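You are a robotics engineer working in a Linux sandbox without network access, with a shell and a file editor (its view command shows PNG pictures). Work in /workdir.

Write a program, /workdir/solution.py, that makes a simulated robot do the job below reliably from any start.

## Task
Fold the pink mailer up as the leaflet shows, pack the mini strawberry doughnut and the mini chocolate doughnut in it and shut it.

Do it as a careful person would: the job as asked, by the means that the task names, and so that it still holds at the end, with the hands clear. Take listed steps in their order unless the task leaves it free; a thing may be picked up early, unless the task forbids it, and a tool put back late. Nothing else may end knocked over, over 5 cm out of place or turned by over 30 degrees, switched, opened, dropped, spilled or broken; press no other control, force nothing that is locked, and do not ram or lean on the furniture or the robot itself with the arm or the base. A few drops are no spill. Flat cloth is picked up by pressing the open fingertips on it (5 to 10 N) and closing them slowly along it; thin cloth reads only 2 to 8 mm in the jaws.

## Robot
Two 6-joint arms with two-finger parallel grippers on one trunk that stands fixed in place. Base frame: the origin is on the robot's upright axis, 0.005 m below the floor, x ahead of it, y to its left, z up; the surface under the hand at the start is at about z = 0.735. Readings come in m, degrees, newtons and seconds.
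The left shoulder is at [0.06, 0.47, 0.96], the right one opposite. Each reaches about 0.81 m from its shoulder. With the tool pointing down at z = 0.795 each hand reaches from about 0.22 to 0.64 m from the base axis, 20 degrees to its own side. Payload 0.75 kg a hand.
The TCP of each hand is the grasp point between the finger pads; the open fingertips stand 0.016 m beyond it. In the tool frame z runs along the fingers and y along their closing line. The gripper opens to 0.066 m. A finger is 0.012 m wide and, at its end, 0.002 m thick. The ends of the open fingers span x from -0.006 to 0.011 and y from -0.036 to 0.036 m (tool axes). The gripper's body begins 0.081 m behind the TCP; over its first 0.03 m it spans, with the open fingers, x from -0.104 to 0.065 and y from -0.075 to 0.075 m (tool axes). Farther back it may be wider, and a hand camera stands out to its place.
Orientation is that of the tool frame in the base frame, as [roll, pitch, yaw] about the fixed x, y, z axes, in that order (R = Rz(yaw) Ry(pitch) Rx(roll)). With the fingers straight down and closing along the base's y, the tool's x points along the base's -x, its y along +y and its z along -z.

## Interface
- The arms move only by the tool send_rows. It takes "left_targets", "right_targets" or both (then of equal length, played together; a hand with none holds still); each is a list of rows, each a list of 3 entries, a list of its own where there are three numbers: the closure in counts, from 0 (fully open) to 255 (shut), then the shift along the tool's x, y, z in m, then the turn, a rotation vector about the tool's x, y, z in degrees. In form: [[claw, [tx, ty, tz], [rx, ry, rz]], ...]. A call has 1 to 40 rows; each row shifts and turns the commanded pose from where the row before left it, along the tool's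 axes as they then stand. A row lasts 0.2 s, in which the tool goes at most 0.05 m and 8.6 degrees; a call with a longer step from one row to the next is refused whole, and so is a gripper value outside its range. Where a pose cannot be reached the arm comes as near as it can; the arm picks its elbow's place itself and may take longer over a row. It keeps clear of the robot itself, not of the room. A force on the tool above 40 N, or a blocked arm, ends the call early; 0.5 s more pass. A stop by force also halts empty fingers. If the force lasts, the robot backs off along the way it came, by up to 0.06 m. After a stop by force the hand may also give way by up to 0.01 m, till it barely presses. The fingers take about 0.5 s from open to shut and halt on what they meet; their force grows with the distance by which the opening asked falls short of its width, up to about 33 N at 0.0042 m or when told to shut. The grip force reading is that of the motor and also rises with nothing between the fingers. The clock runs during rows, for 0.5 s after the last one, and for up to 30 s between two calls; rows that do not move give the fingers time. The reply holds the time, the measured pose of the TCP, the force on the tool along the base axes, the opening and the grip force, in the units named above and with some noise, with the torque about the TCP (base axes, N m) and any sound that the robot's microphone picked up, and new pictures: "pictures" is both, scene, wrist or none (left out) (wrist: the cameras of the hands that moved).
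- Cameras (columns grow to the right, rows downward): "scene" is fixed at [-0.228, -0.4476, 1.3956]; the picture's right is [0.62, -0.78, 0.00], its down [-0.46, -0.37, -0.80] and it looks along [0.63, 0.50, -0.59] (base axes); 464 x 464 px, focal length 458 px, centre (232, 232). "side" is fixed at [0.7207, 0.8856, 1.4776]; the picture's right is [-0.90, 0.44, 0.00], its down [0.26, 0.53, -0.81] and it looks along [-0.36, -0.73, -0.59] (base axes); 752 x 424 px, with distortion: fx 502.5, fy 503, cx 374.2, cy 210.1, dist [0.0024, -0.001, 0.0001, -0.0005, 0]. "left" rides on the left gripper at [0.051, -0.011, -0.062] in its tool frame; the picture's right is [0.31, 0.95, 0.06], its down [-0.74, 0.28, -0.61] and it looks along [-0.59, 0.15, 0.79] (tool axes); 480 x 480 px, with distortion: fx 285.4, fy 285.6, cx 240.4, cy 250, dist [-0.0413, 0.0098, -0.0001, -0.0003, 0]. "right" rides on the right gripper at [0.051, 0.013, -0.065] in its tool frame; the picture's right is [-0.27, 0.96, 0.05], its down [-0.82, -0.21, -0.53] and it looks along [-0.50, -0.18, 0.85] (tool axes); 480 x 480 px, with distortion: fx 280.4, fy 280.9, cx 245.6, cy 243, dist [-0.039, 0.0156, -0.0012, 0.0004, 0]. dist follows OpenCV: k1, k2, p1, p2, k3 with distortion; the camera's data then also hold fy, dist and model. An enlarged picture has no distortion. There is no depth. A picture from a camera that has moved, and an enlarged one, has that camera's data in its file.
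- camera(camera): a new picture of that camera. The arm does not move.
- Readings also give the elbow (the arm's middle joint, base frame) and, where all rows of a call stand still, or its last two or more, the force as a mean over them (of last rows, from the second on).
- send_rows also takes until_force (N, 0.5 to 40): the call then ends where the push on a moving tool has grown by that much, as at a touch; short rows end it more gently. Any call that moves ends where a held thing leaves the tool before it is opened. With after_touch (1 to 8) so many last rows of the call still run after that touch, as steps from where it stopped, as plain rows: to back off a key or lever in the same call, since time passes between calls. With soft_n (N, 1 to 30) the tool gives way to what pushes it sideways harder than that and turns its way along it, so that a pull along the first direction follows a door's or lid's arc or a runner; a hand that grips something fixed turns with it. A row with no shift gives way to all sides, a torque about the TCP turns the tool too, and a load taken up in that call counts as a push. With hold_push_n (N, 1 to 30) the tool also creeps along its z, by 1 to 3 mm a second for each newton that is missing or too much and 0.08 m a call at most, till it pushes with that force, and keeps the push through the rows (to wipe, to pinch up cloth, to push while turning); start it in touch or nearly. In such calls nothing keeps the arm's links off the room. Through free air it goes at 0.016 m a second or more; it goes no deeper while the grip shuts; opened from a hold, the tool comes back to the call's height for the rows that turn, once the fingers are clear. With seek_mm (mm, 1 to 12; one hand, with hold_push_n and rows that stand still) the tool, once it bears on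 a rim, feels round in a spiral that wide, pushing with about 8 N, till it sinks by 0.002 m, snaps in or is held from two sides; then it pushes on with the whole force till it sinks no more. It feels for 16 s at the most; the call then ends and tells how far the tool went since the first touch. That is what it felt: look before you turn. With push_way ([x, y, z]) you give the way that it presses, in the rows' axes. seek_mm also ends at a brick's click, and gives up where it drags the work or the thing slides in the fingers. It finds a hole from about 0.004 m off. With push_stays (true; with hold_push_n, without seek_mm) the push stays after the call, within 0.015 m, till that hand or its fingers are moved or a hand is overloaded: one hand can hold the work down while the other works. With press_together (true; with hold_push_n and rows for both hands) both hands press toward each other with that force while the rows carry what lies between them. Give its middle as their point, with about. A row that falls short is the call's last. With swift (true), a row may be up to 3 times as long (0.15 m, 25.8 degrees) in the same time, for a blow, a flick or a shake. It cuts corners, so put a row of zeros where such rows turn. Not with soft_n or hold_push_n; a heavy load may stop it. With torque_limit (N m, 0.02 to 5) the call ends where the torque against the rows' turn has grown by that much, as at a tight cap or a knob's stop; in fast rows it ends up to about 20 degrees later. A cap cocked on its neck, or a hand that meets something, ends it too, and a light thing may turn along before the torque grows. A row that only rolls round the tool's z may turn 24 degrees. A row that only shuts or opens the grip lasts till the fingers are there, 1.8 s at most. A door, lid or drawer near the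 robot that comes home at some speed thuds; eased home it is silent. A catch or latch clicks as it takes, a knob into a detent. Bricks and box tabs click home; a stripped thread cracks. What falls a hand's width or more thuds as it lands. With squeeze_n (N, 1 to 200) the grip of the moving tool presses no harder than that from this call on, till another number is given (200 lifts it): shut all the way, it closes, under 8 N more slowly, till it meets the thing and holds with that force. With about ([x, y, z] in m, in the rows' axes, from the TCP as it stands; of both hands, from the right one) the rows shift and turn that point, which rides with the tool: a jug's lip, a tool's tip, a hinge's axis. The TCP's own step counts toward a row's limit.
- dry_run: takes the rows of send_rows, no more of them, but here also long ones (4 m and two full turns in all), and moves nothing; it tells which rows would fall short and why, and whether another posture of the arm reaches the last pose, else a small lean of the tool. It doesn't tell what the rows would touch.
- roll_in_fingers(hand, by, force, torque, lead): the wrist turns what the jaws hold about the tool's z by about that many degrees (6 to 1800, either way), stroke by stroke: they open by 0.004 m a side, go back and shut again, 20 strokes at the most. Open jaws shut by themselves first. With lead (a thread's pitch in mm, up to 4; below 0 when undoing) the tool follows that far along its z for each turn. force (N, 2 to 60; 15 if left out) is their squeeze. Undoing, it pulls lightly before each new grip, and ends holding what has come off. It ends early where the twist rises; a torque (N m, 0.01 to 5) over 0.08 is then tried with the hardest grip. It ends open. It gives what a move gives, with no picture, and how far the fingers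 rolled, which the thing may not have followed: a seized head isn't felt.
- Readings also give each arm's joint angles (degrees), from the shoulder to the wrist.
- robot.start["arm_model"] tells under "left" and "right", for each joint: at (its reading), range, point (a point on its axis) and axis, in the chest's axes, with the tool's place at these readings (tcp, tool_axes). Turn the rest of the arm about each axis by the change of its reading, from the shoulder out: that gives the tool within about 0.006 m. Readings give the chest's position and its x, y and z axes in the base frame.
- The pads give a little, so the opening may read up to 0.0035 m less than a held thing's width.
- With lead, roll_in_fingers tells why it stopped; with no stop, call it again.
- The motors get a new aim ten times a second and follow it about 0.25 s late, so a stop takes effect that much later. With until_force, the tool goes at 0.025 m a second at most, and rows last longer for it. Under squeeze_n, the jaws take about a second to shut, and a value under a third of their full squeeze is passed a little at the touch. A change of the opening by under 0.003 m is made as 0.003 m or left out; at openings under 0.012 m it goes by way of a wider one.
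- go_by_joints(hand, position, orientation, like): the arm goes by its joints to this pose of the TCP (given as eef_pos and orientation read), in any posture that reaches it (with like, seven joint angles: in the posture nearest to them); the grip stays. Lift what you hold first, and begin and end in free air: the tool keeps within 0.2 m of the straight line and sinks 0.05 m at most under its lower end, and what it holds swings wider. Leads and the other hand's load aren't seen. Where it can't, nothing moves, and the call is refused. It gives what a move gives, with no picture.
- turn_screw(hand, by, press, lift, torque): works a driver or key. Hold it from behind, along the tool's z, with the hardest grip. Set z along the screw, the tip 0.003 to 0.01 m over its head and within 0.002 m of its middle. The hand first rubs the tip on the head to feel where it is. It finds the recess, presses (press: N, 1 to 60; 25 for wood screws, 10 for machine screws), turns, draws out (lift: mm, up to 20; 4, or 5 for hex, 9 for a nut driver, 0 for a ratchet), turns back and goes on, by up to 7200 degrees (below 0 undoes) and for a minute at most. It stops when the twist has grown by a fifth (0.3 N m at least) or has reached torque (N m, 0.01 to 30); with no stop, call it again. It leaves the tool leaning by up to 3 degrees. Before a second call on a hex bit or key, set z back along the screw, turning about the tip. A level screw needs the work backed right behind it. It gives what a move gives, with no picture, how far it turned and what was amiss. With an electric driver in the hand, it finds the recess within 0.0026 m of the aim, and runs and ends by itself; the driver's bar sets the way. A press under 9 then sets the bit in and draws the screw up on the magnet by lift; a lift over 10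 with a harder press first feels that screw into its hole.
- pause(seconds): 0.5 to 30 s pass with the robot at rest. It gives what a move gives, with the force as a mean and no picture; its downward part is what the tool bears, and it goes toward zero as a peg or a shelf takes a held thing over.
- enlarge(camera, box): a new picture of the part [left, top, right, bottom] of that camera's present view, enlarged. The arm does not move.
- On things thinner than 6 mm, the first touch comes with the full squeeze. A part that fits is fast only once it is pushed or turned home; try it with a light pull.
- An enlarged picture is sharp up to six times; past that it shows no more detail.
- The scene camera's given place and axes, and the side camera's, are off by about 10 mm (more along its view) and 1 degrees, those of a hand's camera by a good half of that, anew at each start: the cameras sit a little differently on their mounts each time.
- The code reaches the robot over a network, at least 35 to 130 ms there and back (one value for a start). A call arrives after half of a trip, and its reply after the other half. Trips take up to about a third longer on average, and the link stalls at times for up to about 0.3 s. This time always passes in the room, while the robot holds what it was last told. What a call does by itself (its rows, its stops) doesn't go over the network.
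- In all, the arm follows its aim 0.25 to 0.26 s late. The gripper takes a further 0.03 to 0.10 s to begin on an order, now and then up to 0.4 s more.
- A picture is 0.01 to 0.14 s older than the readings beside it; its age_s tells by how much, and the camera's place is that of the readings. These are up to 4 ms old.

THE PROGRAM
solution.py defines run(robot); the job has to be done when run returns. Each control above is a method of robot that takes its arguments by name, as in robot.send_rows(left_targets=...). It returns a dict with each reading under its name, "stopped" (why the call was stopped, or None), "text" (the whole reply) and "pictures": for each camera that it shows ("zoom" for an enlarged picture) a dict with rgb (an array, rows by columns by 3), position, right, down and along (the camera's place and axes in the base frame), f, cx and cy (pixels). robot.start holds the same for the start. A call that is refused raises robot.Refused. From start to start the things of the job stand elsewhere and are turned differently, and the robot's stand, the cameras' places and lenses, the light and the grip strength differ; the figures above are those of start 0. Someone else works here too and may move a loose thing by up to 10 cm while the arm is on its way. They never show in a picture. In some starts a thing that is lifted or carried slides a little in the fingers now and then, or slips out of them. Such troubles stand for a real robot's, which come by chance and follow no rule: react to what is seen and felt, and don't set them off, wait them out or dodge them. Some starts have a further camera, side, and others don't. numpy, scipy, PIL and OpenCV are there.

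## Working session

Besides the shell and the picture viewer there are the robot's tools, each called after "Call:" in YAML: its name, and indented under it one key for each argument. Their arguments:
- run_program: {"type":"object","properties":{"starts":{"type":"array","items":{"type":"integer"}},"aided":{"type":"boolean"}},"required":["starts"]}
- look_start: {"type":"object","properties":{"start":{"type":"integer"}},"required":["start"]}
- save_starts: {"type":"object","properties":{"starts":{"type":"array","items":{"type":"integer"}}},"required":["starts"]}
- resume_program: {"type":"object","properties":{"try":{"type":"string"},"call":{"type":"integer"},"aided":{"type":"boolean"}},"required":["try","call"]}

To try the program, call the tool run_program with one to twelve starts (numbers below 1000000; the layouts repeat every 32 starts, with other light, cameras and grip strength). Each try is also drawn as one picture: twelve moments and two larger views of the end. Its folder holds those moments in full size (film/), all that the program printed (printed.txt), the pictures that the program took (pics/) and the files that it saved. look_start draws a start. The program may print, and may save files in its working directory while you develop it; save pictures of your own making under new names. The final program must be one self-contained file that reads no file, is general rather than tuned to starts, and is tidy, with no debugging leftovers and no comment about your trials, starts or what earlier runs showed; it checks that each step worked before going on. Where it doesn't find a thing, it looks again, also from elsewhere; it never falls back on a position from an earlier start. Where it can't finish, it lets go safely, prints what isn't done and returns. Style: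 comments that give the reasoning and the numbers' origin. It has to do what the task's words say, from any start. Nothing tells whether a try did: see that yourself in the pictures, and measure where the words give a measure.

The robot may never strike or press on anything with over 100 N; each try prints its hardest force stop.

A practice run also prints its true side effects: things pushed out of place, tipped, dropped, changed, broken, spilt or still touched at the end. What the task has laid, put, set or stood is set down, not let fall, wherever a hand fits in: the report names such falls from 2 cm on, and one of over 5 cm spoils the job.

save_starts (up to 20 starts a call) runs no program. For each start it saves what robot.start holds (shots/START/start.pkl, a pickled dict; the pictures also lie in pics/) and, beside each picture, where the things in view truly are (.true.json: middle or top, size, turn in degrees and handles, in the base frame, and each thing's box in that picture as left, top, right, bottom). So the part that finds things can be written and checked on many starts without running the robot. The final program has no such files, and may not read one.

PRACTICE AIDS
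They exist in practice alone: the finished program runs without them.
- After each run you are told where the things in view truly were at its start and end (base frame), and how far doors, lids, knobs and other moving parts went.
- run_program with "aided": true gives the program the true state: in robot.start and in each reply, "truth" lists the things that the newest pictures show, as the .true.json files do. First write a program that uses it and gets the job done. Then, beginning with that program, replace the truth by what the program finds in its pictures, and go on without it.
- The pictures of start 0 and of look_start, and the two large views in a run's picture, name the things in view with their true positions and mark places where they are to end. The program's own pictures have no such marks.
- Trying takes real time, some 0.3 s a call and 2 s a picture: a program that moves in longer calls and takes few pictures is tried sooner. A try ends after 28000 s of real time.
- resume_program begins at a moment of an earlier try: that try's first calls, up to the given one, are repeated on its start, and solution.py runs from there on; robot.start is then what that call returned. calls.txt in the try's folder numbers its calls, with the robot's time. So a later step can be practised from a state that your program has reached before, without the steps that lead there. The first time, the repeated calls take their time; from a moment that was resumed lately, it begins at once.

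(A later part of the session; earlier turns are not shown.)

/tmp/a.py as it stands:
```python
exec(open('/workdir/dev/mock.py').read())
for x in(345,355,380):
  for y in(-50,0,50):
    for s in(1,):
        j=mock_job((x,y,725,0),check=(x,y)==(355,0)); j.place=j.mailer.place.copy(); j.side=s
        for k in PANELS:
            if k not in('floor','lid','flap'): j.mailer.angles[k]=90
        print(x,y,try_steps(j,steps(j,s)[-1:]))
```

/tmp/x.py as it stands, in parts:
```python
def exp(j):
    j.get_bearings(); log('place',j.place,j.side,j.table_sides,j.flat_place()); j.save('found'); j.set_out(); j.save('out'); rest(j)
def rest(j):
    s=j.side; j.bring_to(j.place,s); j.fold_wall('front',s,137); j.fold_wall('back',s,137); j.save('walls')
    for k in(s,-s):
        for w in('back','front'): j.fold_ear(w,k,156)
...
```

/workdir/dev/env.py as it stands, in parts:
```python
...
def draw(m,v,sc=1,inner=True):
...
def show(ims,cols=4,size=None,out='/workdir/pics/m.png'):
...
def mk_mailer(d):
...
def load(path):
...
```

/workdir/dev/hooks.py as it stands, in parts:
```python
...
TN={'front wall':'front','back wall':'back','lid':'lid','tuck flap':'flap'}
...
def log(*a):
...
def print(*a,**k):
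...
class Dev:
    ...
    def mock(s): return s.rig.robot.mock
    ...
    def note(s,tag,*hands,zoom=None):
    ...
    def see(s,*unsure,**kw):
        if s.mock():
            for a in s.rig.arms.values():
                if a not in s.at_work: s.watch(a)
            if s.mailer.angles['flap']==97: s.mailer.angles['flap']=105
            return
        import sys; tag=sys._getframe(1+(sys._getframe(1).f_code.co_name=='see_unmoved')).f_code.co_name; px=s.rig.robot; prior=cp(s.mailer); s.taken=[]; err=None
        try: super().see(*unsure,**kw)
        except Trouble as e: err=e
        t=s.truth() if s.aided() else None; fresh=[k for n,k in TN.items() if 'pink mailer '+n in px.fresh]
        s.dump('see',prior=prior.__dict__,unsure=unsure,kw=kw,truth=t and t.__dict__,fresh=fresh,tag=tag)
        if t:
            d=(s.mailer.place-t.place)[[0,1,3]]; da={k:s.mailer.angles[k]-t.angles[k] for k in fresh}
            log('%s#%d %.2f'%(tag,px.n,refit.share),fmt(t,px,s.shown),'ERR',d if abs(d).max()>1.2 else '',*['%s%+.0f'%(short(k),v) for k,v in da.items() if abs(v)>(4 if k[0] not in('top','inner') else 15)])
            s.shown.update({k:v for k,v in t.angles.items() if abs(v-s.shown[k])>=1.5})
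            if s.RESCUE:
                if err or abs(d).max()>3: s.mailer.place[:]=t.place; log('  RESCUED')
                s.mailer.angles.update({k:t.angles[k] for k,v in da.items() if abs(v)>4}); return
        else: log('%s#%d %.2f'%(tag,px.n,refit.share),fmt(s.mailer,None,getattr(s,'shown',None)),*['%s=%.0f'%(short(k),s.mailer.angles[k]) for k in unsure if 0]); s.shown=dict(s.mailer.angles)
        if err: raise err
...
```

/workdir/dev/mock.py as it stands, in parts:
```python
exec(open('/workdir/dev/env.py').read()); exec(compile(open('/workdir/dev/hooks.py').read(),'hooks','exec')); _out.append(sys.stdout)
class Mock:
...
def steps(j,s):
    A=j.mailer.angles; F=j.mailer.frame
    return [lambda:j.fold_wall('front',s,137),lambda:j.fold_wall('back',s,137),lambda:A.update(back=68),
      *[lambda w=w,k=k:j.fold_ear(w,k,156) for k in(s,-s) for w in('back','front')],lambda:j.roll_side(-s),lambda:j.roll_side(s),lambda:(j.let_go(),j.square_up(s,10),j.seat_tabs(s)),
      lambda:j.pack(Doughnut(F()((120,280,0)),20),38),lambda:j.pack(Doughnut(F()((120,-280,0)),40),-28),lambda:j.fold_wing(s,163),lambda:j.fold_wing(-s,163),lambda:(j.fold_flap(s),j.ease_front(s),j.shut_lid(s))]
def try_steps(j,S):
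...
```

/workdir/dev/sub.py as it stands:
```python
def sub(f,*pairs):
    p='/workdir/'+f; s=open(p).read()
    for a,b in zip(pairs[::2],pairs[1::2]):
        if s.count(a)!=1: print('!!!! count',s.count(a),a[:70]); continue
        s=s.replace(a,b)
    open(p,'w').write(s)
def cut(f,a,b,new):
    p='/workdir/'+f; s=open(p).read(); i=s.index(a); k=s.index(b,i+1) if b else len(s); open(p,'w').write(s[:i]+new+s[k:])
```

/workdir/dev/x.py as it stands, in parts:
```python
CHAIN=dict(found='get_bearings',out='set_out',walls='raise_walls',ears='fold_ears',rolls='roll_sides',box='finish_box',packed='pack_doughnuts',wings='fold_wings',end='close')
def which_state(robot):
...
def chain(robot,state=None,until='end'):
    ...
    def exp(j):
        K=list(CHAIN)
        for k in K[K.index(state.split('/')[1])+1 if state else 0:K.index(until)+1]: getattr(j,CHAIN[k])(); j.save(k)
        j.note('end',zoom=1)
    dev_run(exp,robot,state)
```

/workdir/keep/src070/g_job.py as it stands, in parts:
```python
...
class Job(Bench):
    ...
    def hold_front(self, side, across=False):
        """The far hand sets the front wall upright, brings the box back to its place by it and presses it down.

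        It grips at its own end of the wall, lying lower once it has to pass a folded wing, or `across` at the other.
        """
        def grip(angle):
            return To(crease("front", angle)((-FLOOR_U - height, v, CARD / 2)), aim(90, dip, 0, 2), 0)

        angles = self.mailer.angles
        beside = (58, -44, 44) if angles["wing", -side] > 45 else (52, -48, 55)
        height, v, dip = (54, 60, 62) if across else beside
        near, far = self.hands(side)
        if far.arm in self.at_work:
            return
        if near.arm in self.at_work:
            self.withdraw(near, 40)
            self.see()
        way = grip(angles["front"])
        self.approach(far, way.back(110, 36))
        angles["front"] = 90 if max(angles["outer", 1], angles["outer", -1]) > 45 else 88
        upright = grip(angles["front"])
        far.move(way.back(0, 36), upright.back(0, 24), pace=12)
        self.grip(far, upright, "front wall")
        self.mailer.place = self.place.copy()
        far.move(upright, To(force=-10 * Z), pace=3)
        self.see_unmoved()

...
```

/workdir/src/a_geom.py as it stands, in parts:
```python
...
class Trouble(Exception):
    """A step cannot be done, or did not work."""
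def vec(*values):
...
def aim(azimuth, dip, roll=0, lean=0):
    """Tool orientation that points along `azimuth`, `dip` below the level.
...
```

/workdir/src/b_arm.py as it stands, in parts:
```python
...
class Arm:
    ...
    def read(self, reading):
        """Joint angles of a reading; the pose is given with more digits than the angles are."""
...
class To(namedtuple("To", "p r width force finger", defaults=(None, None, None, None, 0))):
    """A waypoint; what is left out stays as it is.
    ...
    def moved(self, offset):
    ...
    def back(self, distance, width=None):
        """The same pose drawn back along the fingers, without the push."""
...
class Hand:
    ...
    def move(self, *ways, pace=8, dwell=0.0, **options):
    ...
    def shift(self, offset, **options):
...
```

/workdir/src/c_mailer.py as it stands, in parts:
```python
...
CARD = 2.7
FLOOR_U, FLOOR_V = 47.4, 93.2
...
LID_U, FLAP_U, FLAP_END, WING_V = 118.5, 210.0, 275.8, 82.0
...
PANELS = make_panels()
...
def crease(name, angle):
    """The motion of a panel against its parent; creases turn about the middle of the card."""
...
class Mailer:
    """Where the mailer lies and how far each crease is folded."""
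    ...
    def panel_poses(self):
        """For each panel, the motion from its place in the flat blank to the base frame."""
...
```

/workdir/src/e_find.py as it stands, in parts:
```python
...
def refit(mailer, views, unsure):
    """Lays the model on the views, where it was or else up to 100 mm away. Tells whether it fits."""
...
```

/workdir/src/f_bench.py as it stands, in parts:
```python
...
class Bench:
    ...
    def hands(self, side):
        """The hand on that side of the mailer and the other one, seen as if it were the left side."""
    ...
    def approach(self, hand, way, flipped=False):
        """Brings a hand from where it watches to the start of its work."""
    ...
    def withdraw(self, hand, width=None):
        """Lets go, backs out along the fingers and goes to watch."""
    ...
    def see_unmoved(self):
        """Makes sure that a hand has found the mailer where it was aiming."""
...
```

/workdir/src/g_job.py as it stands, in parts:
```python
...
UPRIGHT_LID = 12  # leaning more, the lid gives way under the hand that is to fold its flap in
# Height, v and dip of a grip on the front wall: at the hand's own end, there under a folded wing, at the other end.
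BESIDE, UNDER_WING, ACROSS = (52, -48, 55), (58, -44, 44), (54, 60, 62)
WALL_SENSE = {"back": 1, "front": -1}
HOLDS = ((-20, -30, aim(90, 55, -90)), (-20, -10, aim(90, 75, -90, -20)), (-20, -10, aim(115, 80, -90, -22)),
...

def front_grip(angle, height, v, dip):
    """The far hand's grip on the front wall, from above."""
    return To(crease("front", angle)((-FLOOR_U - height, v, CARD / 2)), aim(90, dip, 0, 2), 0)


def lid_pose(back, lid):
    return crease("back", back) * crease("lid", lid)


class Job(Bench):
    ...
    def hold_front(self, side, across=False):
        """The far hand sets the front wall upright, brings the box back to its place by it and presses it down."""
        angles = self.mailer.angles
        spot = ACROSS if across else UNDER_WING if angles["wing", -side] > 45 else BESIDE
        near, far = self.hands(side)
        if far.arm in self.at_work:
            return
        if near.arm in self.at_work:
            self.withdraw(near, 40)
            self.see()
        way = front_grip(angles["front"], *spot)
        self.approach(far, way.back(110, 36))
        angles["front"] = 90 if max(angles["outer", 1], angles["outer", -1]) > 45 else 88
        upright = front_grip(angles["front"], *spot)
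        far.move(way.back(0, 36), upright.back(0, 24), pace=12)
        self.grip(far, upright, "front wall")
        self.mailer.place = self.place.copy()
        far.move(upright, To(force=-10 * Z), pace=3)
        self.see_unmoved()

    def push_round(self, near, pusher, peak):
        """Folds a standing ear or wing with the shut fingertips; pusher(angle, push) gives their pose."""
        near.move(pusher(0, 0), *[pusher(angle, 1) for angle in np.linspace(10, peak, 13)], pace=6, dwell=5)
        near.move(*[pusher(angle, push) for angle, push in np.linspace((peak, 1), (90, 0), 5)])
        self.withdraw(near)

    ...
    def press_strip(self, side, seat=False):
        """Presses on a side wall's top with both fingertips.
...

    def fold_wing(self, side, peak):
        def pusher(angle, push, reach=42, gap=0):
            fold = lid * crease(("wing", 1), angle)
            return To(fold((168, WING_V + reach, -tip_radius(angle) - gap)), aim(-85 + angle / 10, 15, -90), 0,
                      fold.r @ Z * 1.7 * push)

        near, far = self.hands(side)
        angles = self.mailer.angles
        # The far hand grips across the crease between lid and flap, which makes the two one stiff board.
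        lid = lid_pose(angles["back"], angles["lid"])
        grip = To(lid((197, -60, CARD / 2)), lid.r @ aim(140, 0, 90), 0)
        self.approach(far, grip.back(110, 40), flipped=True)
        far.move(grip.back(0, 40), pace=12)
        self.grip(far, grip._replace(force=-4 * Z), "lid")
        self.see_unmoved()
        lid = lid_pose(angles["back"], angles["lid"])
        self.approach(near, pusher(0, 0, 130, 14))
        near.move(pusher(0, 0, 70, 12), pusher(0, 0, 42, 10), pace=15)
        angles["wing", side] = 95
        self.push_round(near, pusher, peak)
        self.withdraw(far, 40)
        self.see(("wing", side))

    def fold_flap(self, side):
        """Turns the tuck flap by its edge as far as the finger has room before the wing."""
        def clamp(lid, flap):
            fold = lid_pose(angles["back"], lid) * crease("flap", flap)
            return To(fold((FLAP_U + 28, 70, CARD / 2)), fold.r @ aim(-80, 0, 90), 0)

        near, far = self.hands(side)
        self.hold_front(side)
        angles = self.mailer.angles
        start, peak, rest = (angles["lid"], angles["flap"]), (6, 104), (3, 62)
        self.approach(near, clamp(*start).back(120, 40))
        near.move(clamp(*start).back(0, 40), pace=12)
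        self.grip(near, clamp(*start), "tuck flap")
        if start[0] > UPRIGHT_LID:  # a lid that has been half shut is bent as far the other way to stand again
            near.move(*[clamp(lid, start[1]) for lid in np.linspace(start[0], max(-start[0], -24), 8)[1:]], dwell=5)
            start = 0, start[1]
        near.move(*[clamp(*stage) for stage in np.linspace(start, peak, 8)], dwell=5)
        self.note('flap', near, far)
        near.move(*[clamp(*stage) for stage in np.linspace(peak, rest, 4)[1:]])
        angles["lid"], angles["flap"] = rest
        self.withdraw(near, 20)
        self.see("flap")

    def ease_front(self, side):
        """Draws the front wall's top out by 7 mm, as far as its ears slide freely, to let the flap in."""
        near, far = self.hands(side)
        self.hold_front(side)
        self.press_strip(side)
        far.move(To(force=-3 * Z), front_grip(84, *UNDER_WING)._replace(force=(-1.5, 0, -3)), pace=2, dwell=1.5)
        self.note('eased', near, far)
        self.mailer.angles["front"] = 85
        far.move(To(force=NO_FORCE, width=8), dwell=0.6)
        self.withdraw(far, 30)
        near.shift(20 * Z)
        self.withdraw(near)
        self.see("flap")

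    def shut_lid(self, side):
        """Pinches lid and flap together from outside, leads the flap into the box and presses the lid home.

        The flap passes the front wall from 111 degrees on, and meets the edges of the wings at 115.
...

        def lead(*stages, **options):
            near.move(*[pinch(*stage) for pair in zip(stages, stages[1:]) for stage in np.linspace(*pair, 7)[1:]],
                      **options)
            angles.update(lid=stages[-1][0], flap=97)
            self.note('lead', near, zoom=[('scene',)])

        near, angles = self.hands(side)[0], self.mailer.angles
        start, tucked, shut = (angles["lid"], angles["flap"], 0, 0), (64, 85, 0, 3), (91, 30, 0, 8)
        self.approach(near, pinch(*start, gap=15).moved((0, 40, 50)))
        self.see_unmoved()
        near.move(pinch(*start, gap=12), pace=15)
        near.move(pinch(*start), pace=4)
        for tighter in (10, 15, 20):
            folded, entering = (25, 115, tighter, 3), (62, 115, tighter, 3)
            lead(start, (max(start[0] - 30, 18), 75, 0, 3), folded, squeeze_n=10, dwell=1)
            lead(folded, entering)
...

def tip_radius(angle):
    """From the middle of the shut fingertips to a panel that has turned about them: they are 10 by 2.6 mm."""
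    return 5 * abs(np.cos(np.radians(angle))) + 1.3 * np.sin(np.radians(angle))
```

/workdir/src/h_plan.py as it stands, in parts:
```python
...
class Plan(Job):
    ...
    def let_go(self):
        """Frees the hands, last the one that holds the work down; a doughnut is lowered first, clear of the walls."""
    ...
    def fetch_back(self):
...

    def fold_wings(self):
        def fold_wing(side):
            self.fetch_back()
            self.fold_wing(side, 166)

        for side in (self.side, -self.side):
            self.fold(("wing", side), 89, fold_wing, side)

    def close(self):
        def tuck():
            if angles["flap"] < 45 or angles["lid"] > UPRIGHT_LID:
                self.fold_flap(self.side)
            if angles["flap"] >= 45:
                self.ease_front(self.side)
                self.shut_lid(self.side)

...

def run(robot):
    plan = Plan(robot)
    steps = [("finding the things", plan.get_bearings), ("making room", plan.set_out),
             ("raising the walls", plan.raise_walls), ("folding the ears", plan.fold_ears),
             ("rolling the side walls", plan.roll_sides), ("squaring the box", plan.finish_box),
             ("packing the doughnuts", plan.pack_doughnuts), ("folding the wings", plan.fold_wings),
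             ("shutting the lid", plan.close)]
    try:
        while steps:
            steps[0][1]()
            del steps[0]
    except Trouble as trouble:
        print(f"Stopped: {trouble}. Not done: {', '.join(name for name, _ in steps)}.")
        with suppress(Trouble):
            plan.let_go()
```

Call:
resume_program:
  try: "070_start38"
  call: 637
  aided: true

```text
start 38: the program ran to its end; ended at 1919 s after 338 calls; force stops 0; side effects: none; picture: runs/071_start38/film.png
truly, at the start (base frame, m): pink mailer middle [0.28, 0.017, 0.723], turned -109.0 degrees; mini strawberry doughnut middle [0.472, -0.26, 0.735], turned 52.0 degrees; pink mailer inside top [0.284, 0.016, 0.724], turned -109.0 degrees; mini chocolate doughnut middle [0.51, 0.193, 0.735], turned 140.0 degrees; pink mailer left inner wall middle [0.346, 0.212, 0.723], turned to -0.0 degrees (shut 90.0, open 0.0); pink mailer left wall top middle [0.334, 0.176, 0.723], turned to -0.0 degrees (shut 90.0, open 0.0); pink mailer left outer wall middle [0.321, 0.139, 0.723], turned to -0.0 degrees (shut 90.0, open 0.0); pink mailer left back ear middle [0.392, 0.096, 0.723], turned to 0.0 degrees (shut 90.0, open 0.0); pink mailer right back ear middle [0.322, -0.114, 0.723], turned to 0.0 degrees (shut 90.0, open 0.0); pink mailer left front ear middle [0.238, 0.148, 0.723], turned to -0.0 degrees (shut 90.0, open 0.0); pink mailer left lid wing middle [0.469, 0.067, 0.723], turned to 0.0 degrees (shut 90.0, open 0.0); pink mailer right lid wing middle [0.4, -0.137, 0.723], turned to 0.0 degrees (shut 90.0, open 0.0); pink mailer right outer wall middle [0.239, -0.105, 0.723], turned to -0.0 degrees (shut 90.0, open 0.0); pink mailer right wall top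 middle [0.226, -0.142, 0.723], turned to -0.0 degrees (shut 90.0, open 0.0); pink mailer back wall middle [0.359, -0.01, 0.723], turned to -0.0 degrees (shut 90.0, open 0.0); pink mailer right inner wall middle [0.214, -0.178, 0.723], turned to -0.0 degrees (shut 90.0, open 0.0)
truly, at the end (base frame, m): pink mailer middle [0.446, -0.006, 0.723], turned -75.0 degrees; mini strawberry doughnut middle [0.452, -0.047, 0.738], turned 107.0 degrees; pink mailer inside top [0.45, -0.005, 0.724], turned -75.0 degrees; mini chocolate doughnut middle [0.423, 0.04, 0.738], turned 19.0 degrees; pink mailer right lid wing middle [0.465, -0.084, 0.808], turned to 93.8 degrees (shut 90.0, open 0.0); pink mailer tuck flap middle [0.399, -0.019, 0.856], turned to 53.3 degrees (shut 90.0, open 0.0); pink mailer right wall top middle [0.47, -0.093, 0.793], turned to 94.3 degrees (shut 90.0, open 0.0); pink mailer left lid wing middle [0.421, 0.072, 0.808], turned to 89.0 degrees (shut 90.0, open 0.0); pink mailer left wall top middle [0.423, 0.081, 0.793], turned to 94.3 degrees (shut 90.0, open 0.0); pink mailer right front ear middle [0.444, -0.1, 0.757], turned to 89.7 degrees (shut 90.0, open 0.0); pink mailer right outer wall middle [0.471, -0.096, 0.758], turned to 89.6 degrees (shut 90.0, open 0.0); pink mailer right inner wall middle [0.469, -0.089, 0.758], turned to 85.1 degrees (shut 90.0, open 0.0); pink mailer lid middle [0.46, -0.002, 0.827], turned to 42.7 degrees (shut 90.0, open 0.0); pink mailer left outer wall middle [0.422, 0.084, 0.758], turned to 89.6 degrees (shut 90.0, open 0.0); pink mailer left inner wall middle [0.424, 0.077, 0.758], turned to 85.1 degrees (shut 90.0, open 0.0); pink mailer front wall middle [0.4, -0.019, 0.758], turned to 89.5 degrees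 (shut 90.0, open 0.0)
truly, parts that move: pink mailer left inner wall turns from 90 (shut) to 0 (open) degrees: -0 at the start, -32.9 to 104.6 on the way, 85.1 at the end; pink mailer left wall top turns from 90 (shut) to 0 (open) degrees: -0 at the start, -19.3 to 98.7 on the way, 94.3 at the end; pink mailer left outer wall turns from 90 (shut) to 0 (open) degrees: -0 at the start, -0 to 90.9 on the way, 89.6 at the end; pink mailer left back ear turns from 90 (shut) to 0 (open) degrees: 0 at the start, -2.7 to 153.3 on the way, 89.4 at the end; pink mailer right back ear turns from 90 (shut) to 0 (open) degrees: 0 at the start, -2.4 to 155.9 on the way, 89.4 at the end; pink mailer left front ear turns from 90 (shut) to 0 (open) degrees: -0 at the start, -0.7 to 163.5 on the way, 89.4 at the end; pink mailer left lid wing turns from 90 (shut) to 0 (open) degrees: 0 at the start, -2.7 to 165.9 on the way, 89 at the end; pink mailer right lid wing turns from 90 (shut) to 0 (open) degrees: 0 at the start, 0 to 170.1 on the way, 93.8 at the end
```

```bash
cd /workdir; dev/lg 071 38 | cut -c1-150 | head -60; ls runs/071_start38/pics | grep -E 'zoom.*png' | head -8 | tr '\n' ' '
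```

```text
STATE 070_start38/wings
hold_front#645 0.68 (363.2 20.6 0.0) tilt3 front=90 back=90 Lfe=89 Lbe=89 Lw=98 Lo=90 Lt=95 Li=85 Rw=100 Ro=90 Rt=95 Ri=85 ERR Lt-31 Lw+4
 flap#653 e[-10 -5 -1] w2.0 e[0 -2 2] w2.4 | (369.1 24.7 2.6) front=86 lid=23 flap=86 Rw=122
fold_flap#662 0.70 (364.9 24.2 1.2) tilt2 front=89 lid=8 flap=50 Rfe=89 Rw=94 ERR [-5.2 -12.5 0.3] flap+5 Lt-31 Lw+4 Rfe+7 Rw+7
 eased#669 e[-3 2 -3] w37.7 e[8 -7 3] w2.4 | (366.2 24.0 1.9) 
ease_front#685 0.74 (366.7 29.7 1.0) ERR [-4.6 -9.8 -1.5] Lbe-4 Lt-31 Rfe+7 Rw+5
shut_lid#691 0.73 (366.8 29.7 0.9) Rbe=90 ERR [-2 -8.3 -0.8] Lt-32 Rfe+7 Rbe-4
 lead#696 e[-3 -1 -1] w26.5 | (392.9 33.1 2.4) lid=45 flap=65
 lead#700 e[-1 0 -3] w26.2 | (394.3 33.2 2.3) lid=72 flap=58
 lead#704 e[-0 2 -4] w47.6 | (394.1 32.2 2.5) flap=50
shut_lid#706 0.75 (394.0 32.2 2.6) ERR [-2.4 -8 -0.9] Lt-32 Rfe+7 Rbe-4
 lead#709 e[-3 0 -5] w21.8 | (413.3 34.6 4.7) lid=54
 lead#713 e[-1 1 -3] w21.8 | (419.9 35.0 5.6) lid=75
 lead#717 e[1 2 -3] w47.6 | (420.6 34.5 6.1) lid=72
shut_lid#723 0.78 (420.6 34.5 6.1) ERR [-1.7 -6.6 -0.9] Lbe-5 Lt-31
 lead#726 e[-3 0 -6] w16.3 | (442.4 37.1 8.3) lid=55
 lead#730 e[-1 1 -3] w16.3 | (446.2 37.8 8.5) lid=76
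 lead#734 e[0 2 -4] w47.3 | (447.4 36.9 8.9) lid=74
shut_lid#738 0.78 (447.4 36.9 9.0) ERR [-2.1 -5.3 -0.7] Lt-30 Rfe+7
PRINT the flap does not go in
achieve#747 0.78 (442.3 24.3 10.1) lid=45 ERR [-3 -11.3 -0.9] Lfe+5 Lbe-5 Lt-70 Li+25 Lw-17 Rw+11
hold_front#757 0.61 (364.8 16.3 0.1) tilt2 lid=49 Lw=105 ERR [0.2 -4.6 -0.9] Lt-70 Li+25 Lw-25 Rw+11
 flap#767 e[-9 -4 -3] w2.0 e[1 -2 2] w2.4 | (367.8 19.2 2.3) back=87 lid=24 flap=88 Lw=85
fold_flap#776 0.60 (364.4 17.7 0.8) tilt2 back=89 lid=6 flap=52 ERR [0.2 -7.6 0] Lfe+5 Lbe-5 Lt-69 Li+25 Lw-5
 eased#783 e[-3 -0 -2] w37.7 e[5 -4 2] w2.4 | (366.3 14.8 1.3) 
ease_front#799 0.83 (372.1 14.9 4.1) ERR [-4.1 -8.6 -1.1] Lfe+4 Lt-68 Li+25 Rfe+7 Rbe-4 Rw+5
shut_lid#805 0.76 (370.8 14.8 4.2) lid=-1 ERR [-2.6 -8.4 -0.9] Lt-69 Rfe+7 Rbe-4
 lead#810 e[0 2 -5] w25.2 | (362.7 11.9 1.7) back=91 lid=38 Lw=88
 lead#814 e[-0 1 -3] w25.2 | (362.6 12.0 1.7) lid=80
 lead#818 e[-0 2 -4] w47.6 | (356.1 10.6 2.2) lid=81
shut_lid#820 0.62 (356.0 10.7 2.2) ERR [2 7.7 -1.1] lid-12 flap+10 Lfe+4 Lt-69 Li+25 Rfe+7 Rbe-4
 lead#823 e[-3 2 -7] w22.4 | (375.8 14.2 9.0) lid=57
 lead#827 e[-1 2 -3] w19.4 | (383.5 15.6 10.0) lid=78
 lead#831 e[-0 3 -5] w47.3 | (386.5 15.5 10.7) tilt1 
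shut_lid#835 0.77 (386.5 15.4 10.7) tilt1 ERR [-2.3 -5 -1] Lfe+4 Lt-69 Li+25
 lead#838 e[-2 1 -7] w15.6 | (409.9 20.7 17.1) lid=56
 lead#842 e[-1 2 -3] w15.6 | (410.7 21.1 17.1) lid=76
 lead#846 e[-1 3 -4] w47.9 | (411.2 21.1 17.8) tilt1 lid=74
shut_lid#852 0.81 (411.2 21.1 17.8) tilt1 ERR [-3.1 -6.8 -1.1] Lfe+4 Lbe-5 Lt-70 Li+25 Lw-4
PRINT the flap does not go in
achieve#863 0.86 (406.7 1.6 19.4) lid=47 ERR [-2.8 -9.7 -1] Lfe+4 Lbe-5 Lt-76 Li+29 Lw+18 Rt-23 Rw+12
hold_front#873 0.80 (364.6 11.7 0.8) tilt2 lid=50 Lw=101 ERR [-2 -6.3 -0.9] Lt-76 Li+29 Lw+6 Rt-23 Rw+14
 flap#883 e[-6 -3 -1] w2.0 e[2 -3 1] w2.4 | (368.2 15.0 2.0) back=87 lid=20 flap=91 Lw=82
fold_flap#892 0.64 (365.9 13.9 1.1) tilt1 back=89 lid=6 flap=54 ERR [-1 -7.3 -0.5] Lfe+4 Lbe-5 Lt-75 Li+29 Lw+25 Rt-23 Rw+12
 eased#899 e[-2 1 -3] w38.4 e[7 -8 2] w2.4 | (367.5 10.2 1.4) 
ease_front#915 0.75 (373.1 11.1 4.0) ERR [-4.5 -5.6 -1] Lfe+5 Lt-75 Li+28 Lw+25 Rbe-5 Rt-23 Rw+6
shut_lid#921 0.77 (371.7 11.1 4.0) lid=-1 ERR [-2.9 -9 -0.8] Lt-75 Lw+26 Rbe-5 Rt-24
 lead#926 e[-3 -0 -1] w27.2 | (386.7 12.1 6.6) back=91 lid=49 Lw=88
 lead#930 e[-1 1 -3] w27.2 | (399.4 13.5 7.8) lid=72
 lead#934 e[-1 3 -5] w47.9 | (399.4 12.4 8.1) tilt1 
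shut_lid#936 0.79 (399.4 12.4 8.1) ERR [-1.9 -7.5 -0.7] Lfe+5 Lt-75 Li+29 Lw+19 Rbe-4 Rt-24
 lead#939 e[-3 1 -5] w19.7 | (419.9 16.1 11.4) lid=55
 lead#943 e[-1 1 -3] w19.7 | (424.8 17.3 12.2) lid=75
 lead#947 e[-0 3 -3] w47.9 | (425.6 16.5 12.7) lid=73
shut_lid#953 0.83 (425.7 16.5 12.7) ERR [-2.5 -5.6 -1] Lfe+5 Lbe-5 Lt-75 Li+29 Lw+19 Ro-5 Rt-24
 lead#956 e[-1 1 -6] w16.7 | (448.8 22.3 15.1) lid=56
 lead#960 e[-2 2 -5] w16.7 | (449.5 22.1 15.3) lid=77
 lead#964 e[-1 3 -3] w47.9 | (448.6 20.7 15.3) lid=73
shut_lid#968 0.80 (448.6 20.7 15.3) ERR [-2.7 -5.2 -0.9] Lfe+5 Lt-75 Li+29 Lw+19 Ro-5 Rt-24
PRINT the flap does not go in
1001_zoom.png 1005_zoom.png 1009_zoom.png 1018_zoom.png 1022_zoom.png 1026_zoom.png 758_zoom.png 762_zoom.png 
```

```bash
cd /workdir && for s in 5 11 20 22 31; do dev/lg 068 $s | awk '/SAVED wings/{f=1;next} f' | grep -v LEFT | head -4 | sed 's/ERR.*//' | cut -c1-120; done; P=runs/071_start38/pics; ls $P | grep png | sort -n | awk -F_ '$1>=700 && $1<=768' | tr '\n' ' '; ls runs/071_start38/film; sed -n 691,697p runs/071_start38/calls.txt
```

```text
hold_front#745 0.80 (363.3 -43.9 0.1) tilt1 
 flap#753 e[-1 -1 1] w1.9 e[2 0 0] w2.7 | (363.8 -44.1 0.2) front=89 lid=7 flap=101
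fold_flap#768 0.86 (367.4 -43.9 -1.3) lid=1 flap=58 
 lead#776 e[-1 -1 4] w31.9 | (366.3 -43.2 -1.3) lid=21 flap=114
hold_front#677 0.90 (362.9 -32.5 0.4) tilt2 
 flap#685 e[-5 -3 0] w1.9 e[2 2 5] w2.6 | (365.5 -31.6 1.4) front=88 back=89 lid=13 flap=93
fold_flap#700 0.85 (368.8 -31.6 0.1) flap=54 
 lead#710 e[1 -2 4] w29.6 | (370.1 -30.6 -0.3) front=90 back=91 lid=23 flap=115
hold_front#734 0.61 (357.3 -16.4 0.0) tilt1 
 flap#742 e[-4 -1 0] w1.9 e[3 1 2] w2.6 | (358.9 -16.5 -0.7) front=88 lid=11 flap=94
fold_flap#757 0.81 (363.2 -17.1 0.9) flap=54 
 lead#765 e[1 0 3] w31.4 | (361.5 -17.3 1.1) lid=21 flap=115
hold_front#831 0.83 (356.4 -15.3 -0.4) tilt2 
 flap#839 e[-2 -1 1] w2.0 e[2 1 3] w2.4 | (359.1 -16.3 -1.5) front=88 lid=11 flap=96
fold_flap#854 0.83 (360.8 -16.5 -0.0) lid=1 flap=55 
 lead#862 e[-0 -1 6] w29.7 | (364.2 -18.3 0.9) lid=22 flap=111
hold_front#995 0.84 (355.5 15.4 0.7) tilt1 
 flap#1003 e[-1 -1 0] w2.2 e[2 0 4] w2.5 | (358.3 16.6 2.0) front=88 lid=10 flap=98
fold_flap#1018 0.72 (361.4 15.9 -0.0) flap=57 
 lead#1026 e[-0 -1 3] w30.8 | (360.3 16.1 -0.4) lid=23 flap=115
704_right.png 705_scene.png 706_side.png 713_scene.png 714_side.png 721_right.png 722_scene.png 723_side.png 729_scene.png 730_side.png 743_left.png 744_right.png 745_scene.png 746_side.png 750_left.png 751_scene.png 752_side.png 756_scene.png 757_side.png 758_zoom.png 760_scene.png 761_side.png 762_zoom.png 764_scene.png 765_side.png 766_zoom.png 767_left.png 00_0s.png
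01_296s.png
02_1123s.png
03_1496s.png
04_1547s.png
05_1683s.png
06_1714s.png
07_1804s.png
08_1869s.png
09_1883s.png
10_1898s.png
11_1919s.png
691 1484.5 s camera
692 1486.3 s send_rows
693 1488.0 s send_rows
694 1492.3 s send_rows
695 1492.4 s camera
696 1492.6 s camera
697 1492.7 s enlarge
```

```bash
cd /workdir && cat > /tmp/b.py <<'E'
exec(open('/workdir/dev/env.py').read())
P='/workdir/runs/071_start38/pics/'
def crop(n,hw=150):
    im=cv2.imread(P+n+'.png')[...,::-1]; c=json.load(open(P+n+'.json')); d=vec(.365,.02,.84)-c['position']; z=d@c['along']; f=c.get('f') or c.get('fx')
    x,y=d@c['right']/z*f+c['cx'],d@c['down']/z*f+c['cy']; w=hw/1e3/z*f; s=200/w
    return cv2.warpAffine(im,np.array([[s,0,200-s*x],[0,s,200-s*y]]),(400,400),flags=cv2.INTER_CUBIC)
show([crop(n) for n in('713_scene','714_side','750_left','752_side','757_side','758_zoom')],3)
E
python3 /tmp/b.py
```

```text
(no output)
```

View /workdir/pics/m.png

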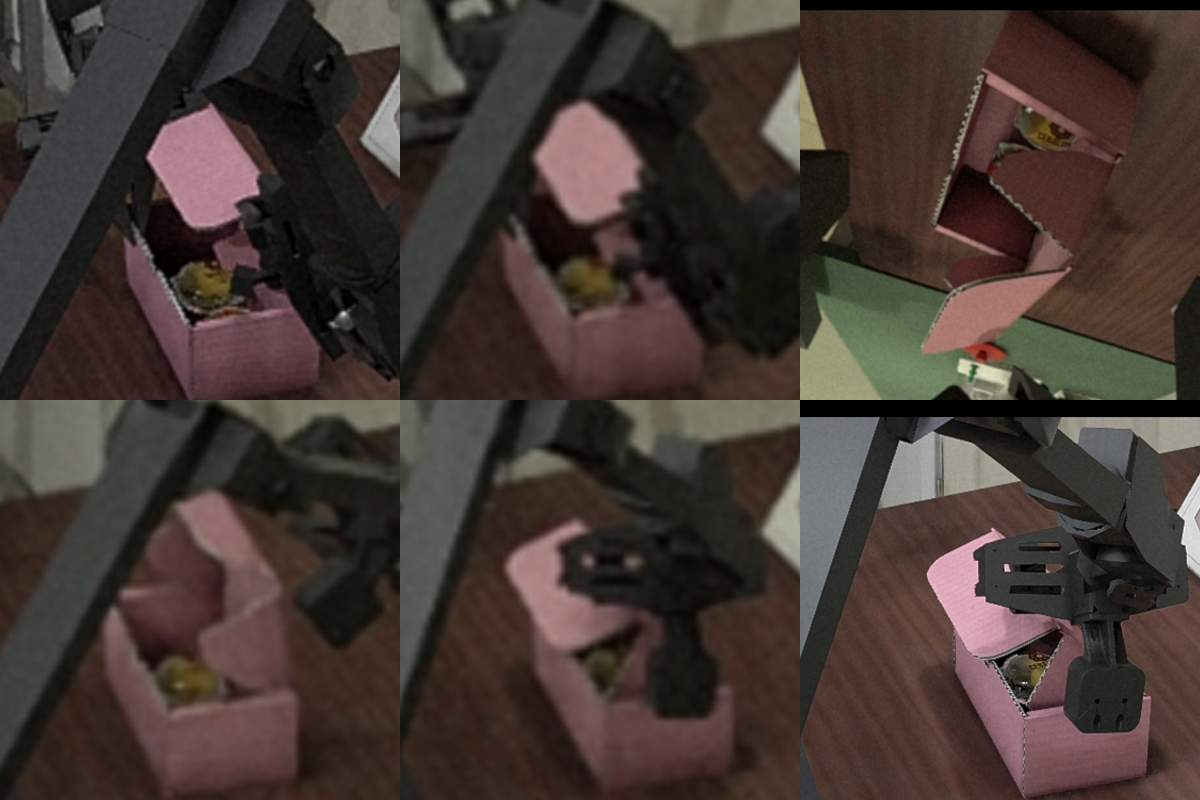

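```bash
cd /workdir && cat > dev/tilt.py <<'E'
exec(open('/workdir/dev/mock.py').read())
def tilt(T,m):
    z=Mailer((0,0,0,0)); z.angles=m.angles; PP=z.panel_poses(); A=[];B=[]
    for n,k in TN.items():
        t=T.get('pink mailer '+n)
        if t and (isinstance(k,str) or k[0] in('outer','top','inner')): A.append(PP[k]((*PANELS[k].pivot,1.35))); B.append(np.array(t['pivot'])*1e3)
    A=np.array(A);B=np.array(B); R=Rotation.align_vectors(B-B.mean(0),A-A.mean(0))[0]; return R.as_euler('xyz',degrees=True)[:2]
for a in sys.argv[1:]:
  for d in sorted(glob.glob('/workdir/runs/%s_*'%a)):
    out=[]
    for f in sorted(glob.glob(d+'/see_*'))[-22:]:
        D=pickle.load(open(f,'rb'))
        if D['tag']=='hold_front' and D['truth'] and D['truth']['angles']['back']>84: out+=[D['at_work'],tilt({t['name']:t for t in D['views'][0][1]['truth']},mk_mailer(D['truth']))]
    if out: log(d[-11:],*out)
E
python3 dev/tilt.py 068 071
```

```text
068_start11 [1] [-0.  -1.9]
068_start14 [-1] [-0.  0.]
068_start20 [-1] [-0.1 -1.2]
068_start22 [-1] [-0.  -1.4]
068_start29 [1] [ 0.  -2.8]
068_start31 [1] [-0. -1.]
/068_start4 [1] [-0.  -2.6]
/068_start5 [1] [-0.1 -0.7]
/068_start7 [-1] [-0.  -0.5]
071_start38 [1] [ 0.  -2.5] [1] [ 0. -2.]
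```

```bash
cd /workdir && cat > /tmp/e.py <<'E'
exec(open('/workdir/dev/sub.py').read())
cut('src/g_job.py','def front_grip','def lid_pose','')
cut('src/g_job.py','# Height, v and dip of a grip','WALL_SENSE =','')
sub('src/g_job.py',
'''        """The far hand sets the front wall upright, brings the box back to its place by it and presses it down."""
        angles = self.mailer.angles
        spot = ACROSS if across else UNDER_WING if angles["wing", -side] > 45 else BESIDE
''','''        """The far hand sets the front wall upright, brings the box back to its place by it and presses it down.

        It grips at its own end of the wall, lying lower once the lid stands upright, or `across` at the other.
        """
        def grip(angle):
            return To(crease("front", angle)((-FLOOR_U - height, v, CARD / 2)), aim(90, dip, 0, lean), 0)

        angles = self.mailer.angles
        beside = (58, -44, 44, -1) if angles["back"] > 84 else (52, -48, 55, 2)
        height, v, dip, lean = (54, 60, 62, 2) if across else beside
''',
'front_grip(angles["front"], *spot)\n        self.approach','grip(angles["front"])\n        self.approach',
'front_grip(angles["front"], *spot)','grip(angles["front"])')
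cut('src/g_job.py','    def fold_wing','def tip_radius','''    def fold_flap(self, side):
        """Turns the tuck flap by its edge so far that it comes to rest at about 70 degrees.

        Flatter, it slips out of the pinch that tucks it; steeper, it does not spring against the front wall.
        """
        def clamp(lid, flap):
            fold = lid_pose(angles["back"], lid) * crease("flap", flap)
            return To(fold((FLAP_U + 38, 67, CARD / 2)), fold.r @ aim(-85, 0, 90), 0)

        near, angles = self.hands(side)[0], self.mailer.angles
        self.hold_front(side)
        # A folded wing leaves the finger no room to go farther than 106 degrees.
        start, peak, rest = (angles["lid"], angles["flap"]), (4, 106 if angles["wing", side] > 45 else 125), (1, 72)
        self.approach(near, clamp(*start).back(120, 36))
        near.move(clamp(*start).back(0, 36), pace=12)
        self.grip(near, clamp(*start), "tuck flap")
        if start[0] > UPRIGHT_LID:  # a lid that has been half shut is bent as far the other way to stand again
            near.move(*[clamp(lid, start[1]) for lid in np.linspace(start[0], max(-start[0], -24), 8)[1:]], dwell=5)
            start = 0, start[1]
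        near.move(*[clamp(*stage) for stage in np.linspace(start, peak, 9)], dwell=5)
        self.note('flap', near)
        near.move(*[clamp(*stage) for stage in np.linspace(peak, rest, 5)[1:]])
        angles["lid"], angles["flap"] = rest
        self.withdraw(near, 20)
        self.see("flap")

    def fold_wing(self, side, peak):
        """The lid gives way to the push by up to 9 degrees, first forward and then back."""
        def pusher(angle, push, reach=44, gap=0):
            lid = angles["lid"] + 9 * push * np.cos(np.radians(angle))
            fold = lid_pose(angles["back"], lid) * crease(("wing", 1), angle)
            return To(fold((164, WING_V + reach, -tip_radius(angle) - gap)), aim(-85 + angle / 10, 10, -90), 0,
                      fold.r @ Z * 1.6 * push)

        near, angles = self.hands(side)[0], self.mailer.angles
        self.hold_front(side)
        self.approach(near, pusher(0, 0, 130, 14))
        near.move(pusher(0, 0, 70, 12), pusher(0, 0, gap=10), pace=15)
        angles["wing", side] = 95
        self.push_round(near, pusher, peak)
        self.see(("wing", side))

    def shut_lid(self, side):
        """Pinches lid and flap together from outside, leads the flap into the box and presses the lid home.

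        The flap passes the front wall from 111 degrees on, and meets the edges of the wings at 115.
        The far hand keeps the box from being squeezed out of the pinch, and then looks whether the flap is in.
        """
        def pinch(lid, flap, tighter=0, push=0, gap=0):
            fold = lid_pose(angles["back"], lid)
            on_lid, on_flap = fold((FLAP_U - 33, 15, 0)), (fold * crease("flap", flap))((FLAP_U + 33, 15, 0))
            r = (fold * crease("flap", flap / 2)).r @ aim(-90, -35)
            return To((on_lid + on_flap) / 2 + (5 + gap) * r[:, 0], r, np.linalg.norm(on_flap - on_lid) - tighter,
                      -push * Z)

        def lead(*stages, **options):
            near.move(*[pinch(*stage) for pair in zip(stages, stages[1:]) for stage in np.linspace(*pair, 7)[1:]],
                      **options)
            angles.update(lid=stages[-1][0], flap=95)
            self.note('lead', near)

        (near, far), angles = self.hands(side), self.mailer.angles
        if far.arm in self.at_work:
            self.withdraw(far, 30)
            self.see()
        start, tucked = (angles["lid"], angles["flap"], 0, 0), (64, 85, 0, 3)
        self.press_strip(-side)
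        self.see_unmoved()
        self.approach(near, pinch(*start, gap=15).moved((0, 40, 50)))
        near.move(pinch(*start, gap=12), pace=15)
        near.move(pinch(*start), pace=4)
        for tighter in (8, 13, 18):
            folded, entering = (max(start[0] - 32, 20), 115, tighter, 3), (62, 115, tighter, 3)
            lead(start, (folded[0] - 8, 85, 0, 2), folded, squeeze_n=10, dwell=1)
            lead(folded, entering)
            lead(entering, tucked)
            self.withdraw(far)
            self.see("flap")
            if angles["lid"] > 56 and angles["flap"] > 97:
                break
            start = tucked
            self.press_strip(-side)
        else:
            raise Trouble("the flap does not go in")
        lead(tucked, (78, 45, 0, 4), (91, 30, 0, 8), dwell=6)
        near.shift(25 * Z)
        self.withdraw(near)
        self.see("lid", "flap")


''')
cut('src/h_plan.py','    def fold_wings','def run(robot)','''    def fold_lid_edges(self):
        self.fold("flap", 58, self.fold_flap, self.side)
        for side in (self.side, -self.side):
            self.fold(("wing", side), 89, self.fold_wing, side, 166)

    def close(self):
        def tuck():
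            if angles["lid"] > UPRIGHT_LID:
                self.fold_flap(-self.side)
                self.fold_lid_edges()
            self.let_go()
            self.see()
            self.fetch_back()
            self.shut_lid(self.side)

        angles = self.mailer.angles
        self.fold("lid", 78, tuck)


''')
sub('src/g_job.py','''        if far.arm in self.at_work:
            self.withdraw(far, 30)
            self.see()
        start, tucked''','''        start, tucked''')
sub('src/h_plan.py','("folding the wings", plan.fold_wings)','("folding flap and wings", plan.fold_lid_edges)')
sub('dev/x.py',"'fold_wings'","'fold_lid_edges'")
sub('dev/mock.py','lambda:j.fold_wing(s,163),lambda:j.fold_wing(-s,163),lambda:(j.fold_flap(s),j.ease_front(s),j.shut_lid(s))','lambda:j.fold_lid_edges(),lambda:j.close()')
sub('dev/hooks.py',"['flap']==97","['flap']==95")
sub('dev/x.py',"        K=list(CHAIN)\n","        K=list(CHAIN)\n        if state and not j.at_work: j.see()\n")
E
python3 /tmp/e.py; sed -i 's/\[-1:\]/[-2:]/; s/(345,355,380)/(354,355,366)/; s/(-50,0,50)/(-45,0,45)/' /tmp/a.py; OMP_NUM_THREADS=1 python3 /tmp/a.py | cut -c1-170
```

```text
PRINT 354 -45 []
PRINT 354 0 []
PRINT 354 45 []
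PRINT 355 -45 []
!! move_to_first:372 right card 0 Rw/fing46
PRINT 355 0 []
PRINT 355 45 []
PRINT 366 -45 []
PRINT 366 0 []
PRINT 366 45 []
```

```bash
cd /workdir && cat > /tmp/e.py <<'E'
exec(open('/workdir/dev/sub.py').read())
sub('src/h_plan.py','self.fold_flap(-self.side)','self.fold_flap(self.side)')
sub('src/g_job.py','''pace=6, dwell=5)
''','''pace=6, dwell=5)
        self.note('round', near)
''')
E
python3 /tmp/e.py; (cat dev/x.py; echo "Plan.achieve.__kwdefaults__['tries']=1
def run(robot): chain(robot,'auto')") | dev/mk
```

```text
(no output)
```

Call:
resume_program:
  try: "070_start38"
  call: 583
  aided: true

```text
start 38: the program ran to its end; ended at 1484 s after 134 calls; force stops 0; side effects: none; picture: runs/072_start38/film.png
truly, at the start (base frame, m): pink mailer middle [0.28, 0.017, 0.723], turned -109.0 degrees; mini strawberry doughnut middle [0.472, -0.26, 0.735], turned 52.0 degrees; pink mailer inside top [0.284, 0.016, 0.724], turned -109.0 degrees; mini chocolate doughnut middle [0.51, 0.193, 0.735], turned 140.0 degrees; pink mailer left inner wall middle [0.346, 0.212, 0.723], turned to -0.0 degrees (shut 90.0, open 0.0); pink mailer left wall top middle [0.334, 0.176, 0.723], turned to -0.0 degrees (shut 90.0, open 0.0); pink mailer left outer wall middle [0.321, 0.139, 0.723], turned to -0.0 degrees (shut 90.0, open 0.0); pink mailer left back ear middle [0.392, 0.096, 0.723], turned to 0.0 degrees (shut 90.0, open 0.0); pink mailer right back ear middle [0.322, -0.114, 0.723], turned to 0.0 degrees (shut 90.0, open 0.0); pink mailer left front ear middle [0.238, 0.148, 0.723], turned to -0.0 degrees (shut 90.0, open 0.0); pink mailer left lid wing middle [0.469, 0.067, 0.723], turned to 0.0 degrees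 (shut 90.0, open 0.0); pink mailer right lid wing middle [0.4, -0.137, 0.723], turned to 0.0 degrees (shut 90.0, open 0.0); pink mailer right outer wall middle [0.239, -0.105, 0.723], turned to -0.0 degrees (shut 90.0, open 0.0); pink mailer right wall top middle [0.226, -0.142, 0.723], turned to -0.0 degrees (shut 90.0, open 0.0); pink mailer back wall middle [0.359, -0.01, 0.723], turned to -0.0 degrees (shut 90.0, open 0.0); pink mailer right inner wall middle [0.214, -0.178, 0.723], turned to -0.0 degrees (shut 90.0, open 0.0)
truly, at the end (base frame, m): pink mailer middle [0.37, 0.01, 0.723], turned -86.0 degrees; pink mailer left wall top middle [0.364, 0.1, 0.793], turned to 94.8 degrees (shut 90.0, open 0.0); pink mailer right wall top middle [0.377, -0.08, 0.793], turned to 94.7 degrees (shut 90.0, open 0.0); pink mailer left outer wall middle [0.363, 0.104, 0.758], turned to 89.6 degrees (shut 90.0, open 0.0); pink mailer left lid wing middle [0.367, 0.088, 0.766], turned to 100.5 degrees (shut 90.0, open 0.0); pink mailer right outer wall middle [0.377, -0.083, 0.758], turned to 89.6 degrees (shut 90.0, open 0.0); pink mailer left inner wall middle [0.364, 0.096, 0.758], turned to 84.6 degrees (shut 90.0, open 0.0); pink mailer right lid wing middle [0.379, -0.068, 0.766], turned to 96.4 degrees (shut 90.0, open 0.0); pink mailer right front ear middle [0.35, -0.082, 0.757], turned to 89.4 degrees (shut 90.0, open 0.0); pink mailer right inner wall middle [0.377, -0.076, 0.758], turned to 84.7 degrees (shut 90.0, open 0.0); pink mailer lid middle [0.37, 0.01, 0.792], turned to 91.5 degrees (shut 90.0, open 0.0); pink mailer back wall middle [0.417, 0.014, 0.758], turned to 91.1 degrees (shut 90.0, open 0.0); pink mailer front wall middle [0.322, 0.007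, 0.758], turned to 89.3 degrees (shut 90.0, open 0.0); pink mailer tuck flap middle [0.325, 0.007, 0.757], turned to 88.1 degrees (shut 90.0, open 0.0); leaflet middle [0.715, 0.086, 0.854], turned -83.0 degrees
truly, parts that move: pink mailer left inner wall turns from 90 (shut) to 0 (open) degrees: -0 at the start, -32.9 to 104.6 on the way, 84.6 at the end; pink mailer left wall top turns from 90 (shut) to 0 (open) degrees: -0 at the start, -19.3 to 98.7 on the way, 94.8 at the end; pink mailer left outer wall turns from 90 (shut) to 0 (open) degrees: -0 at the start, -0 to 90.9 on the way, 89.6 at the end; pink mailer left back ear turns from 90 (shut) to 0 (open) degrees: 0 at the start, -2.7 to 153.3 on the way, 89.4 at the end; pink mailer right back ear turns from 90 (shut) to 0 (open) degrees: 0 at the start, -2.4 to 155.9 on the way, 89.4 at the end; pink mailer left front ear turns from 90 (shut) to 0 (open) degrees: -0 at the start, -0.7 to 163.5 on the way, 89.4 at the end; pink mailer left lid wing turns from 90 (shut) to 0 (open) degrees: 0 at the start, -2.7 to 170.6 on the way, 100.5 at the end; pink mailer right lid wing turns from 90 (shut) to 0 (open) degrees: 0 at the start, -14.5 to 166.2 on the way, 96.4 at the end
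```

```bash
cd /workdir; dev/lg 072 38 | grep -v LEFT | sed -E 's/ [LR](fe|be|t|i|o)[-+=][0-9]+//g' | cut -c1-150 | head -50
```

```text
STATE 070_start38/packed
exp#587 0.76 (357.3 15.4 -1.9) ERR
hold_front#595 0.70 (378.1 14.3 -0.4) front=90 back=90 ERR [-18.7 0.1 0.5]
 flap#603 e[-1 -1 0] w1.7 | (379.5 15.7 0.0) lid=6 flap=123 Rw=-14
fold_flap#612 0.82 (378.9 15.4 -0.3) lid=2 flap=72 ERR [-21.8 -2.4 0.9]
 round#619 e[3 1 -0] w0.0 | (380.3 16.4 0.5) lid=-3 Rw=166
fold_wing#628 0.78 (379.6 16.2 0.1) lid=-1 ERR [-21.3 0.3 0.9]
hold_front#637 0.74 (379.0 16.3 0.3) Rw=98 ERR [-19.2 0.2 0.4] Rw-4
hold_front#645 0.80 (379.3 13.7 0.6) ERR [-19.3 -1.2 0.4]
 round#652 e[3 0 -0] w0.0 | (380.9 12.3 -0.2) lid=-3 Lw=171
fold_wing#661 0.71 (380.4 12.3 -0.1) lid=-1 ERR [-19.8 -0.7 0.3]
SAVED wings 661
tuck#670 0.76 (382.8 11.3 1.5) Lw=101 Rw=96 ERR [-19.6 -0.8 0.3]
shut_lid#677 0.63 (382.8 11.1 1.5) ERR [-17.9 -2.6 0.7]
 lead#685 e[-0 0 5] w33.7 | (382.5 11.2 1.3) lid=15 flap=114
 lead#688 e[-1 -1 -0] w30.9 | (387.7 13.8 4.2) lid=65 Lw=105
 lead#691 e[1 1 -1] w51.3 | (387.4 13.7 4.2) flap=108 Lw=107
shut_lid#699 0.76 (387.4 13.7 4.2) Lw=100 ERR [-20 -2.9 0.2] lid+4 flap-10
 lead#703 e[-1 1 -3] w63.9 | (386.1 13.6 4.0) lid=92 flap=88
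shut_lid#713 0.83 (386.1 13.7 4.0) ERR [-20.7 -1.8 0.1]
SAVED end 713
 end#715 | (386.1 13.7 4.0) 
```

```bash
cd /workdir && cat > /tmp/b.py <<'E'
exec(open('/workdir/dev/env.py').read())
ims=[]
for f in('072_start38/see_0699','071_start38/see_0706','071_start38/see_0820','071_start38/see_0936'):
    D=load(f); m=D['prior']; m.angles['flap']=107; ok=refit(m,D['views'],('flap',)); print(f,ok,refit.share.round(2),[(round(m.angles[k]),round(D['truth'].angles[k])) for k in('lid','flap')])
    ims.append(draw(m,D['views'][0],2)[50:550,250:750])
show(ims[:2],2)
E
OMP_NUM_THREADS=1 python3 /tmp/b.py
```

```text
072_start38/see_0699 True 0.77 [(68, 64), (107, 108)]
071_start38/see_0706 True 0.73 [(70, 71), (50, 50)]
071_start38/see_0820 True 0.59 [(69, 81), (62, 51)]
071_start38/see_0936 True 0.8 [(71, 72), (54, 53)]
```

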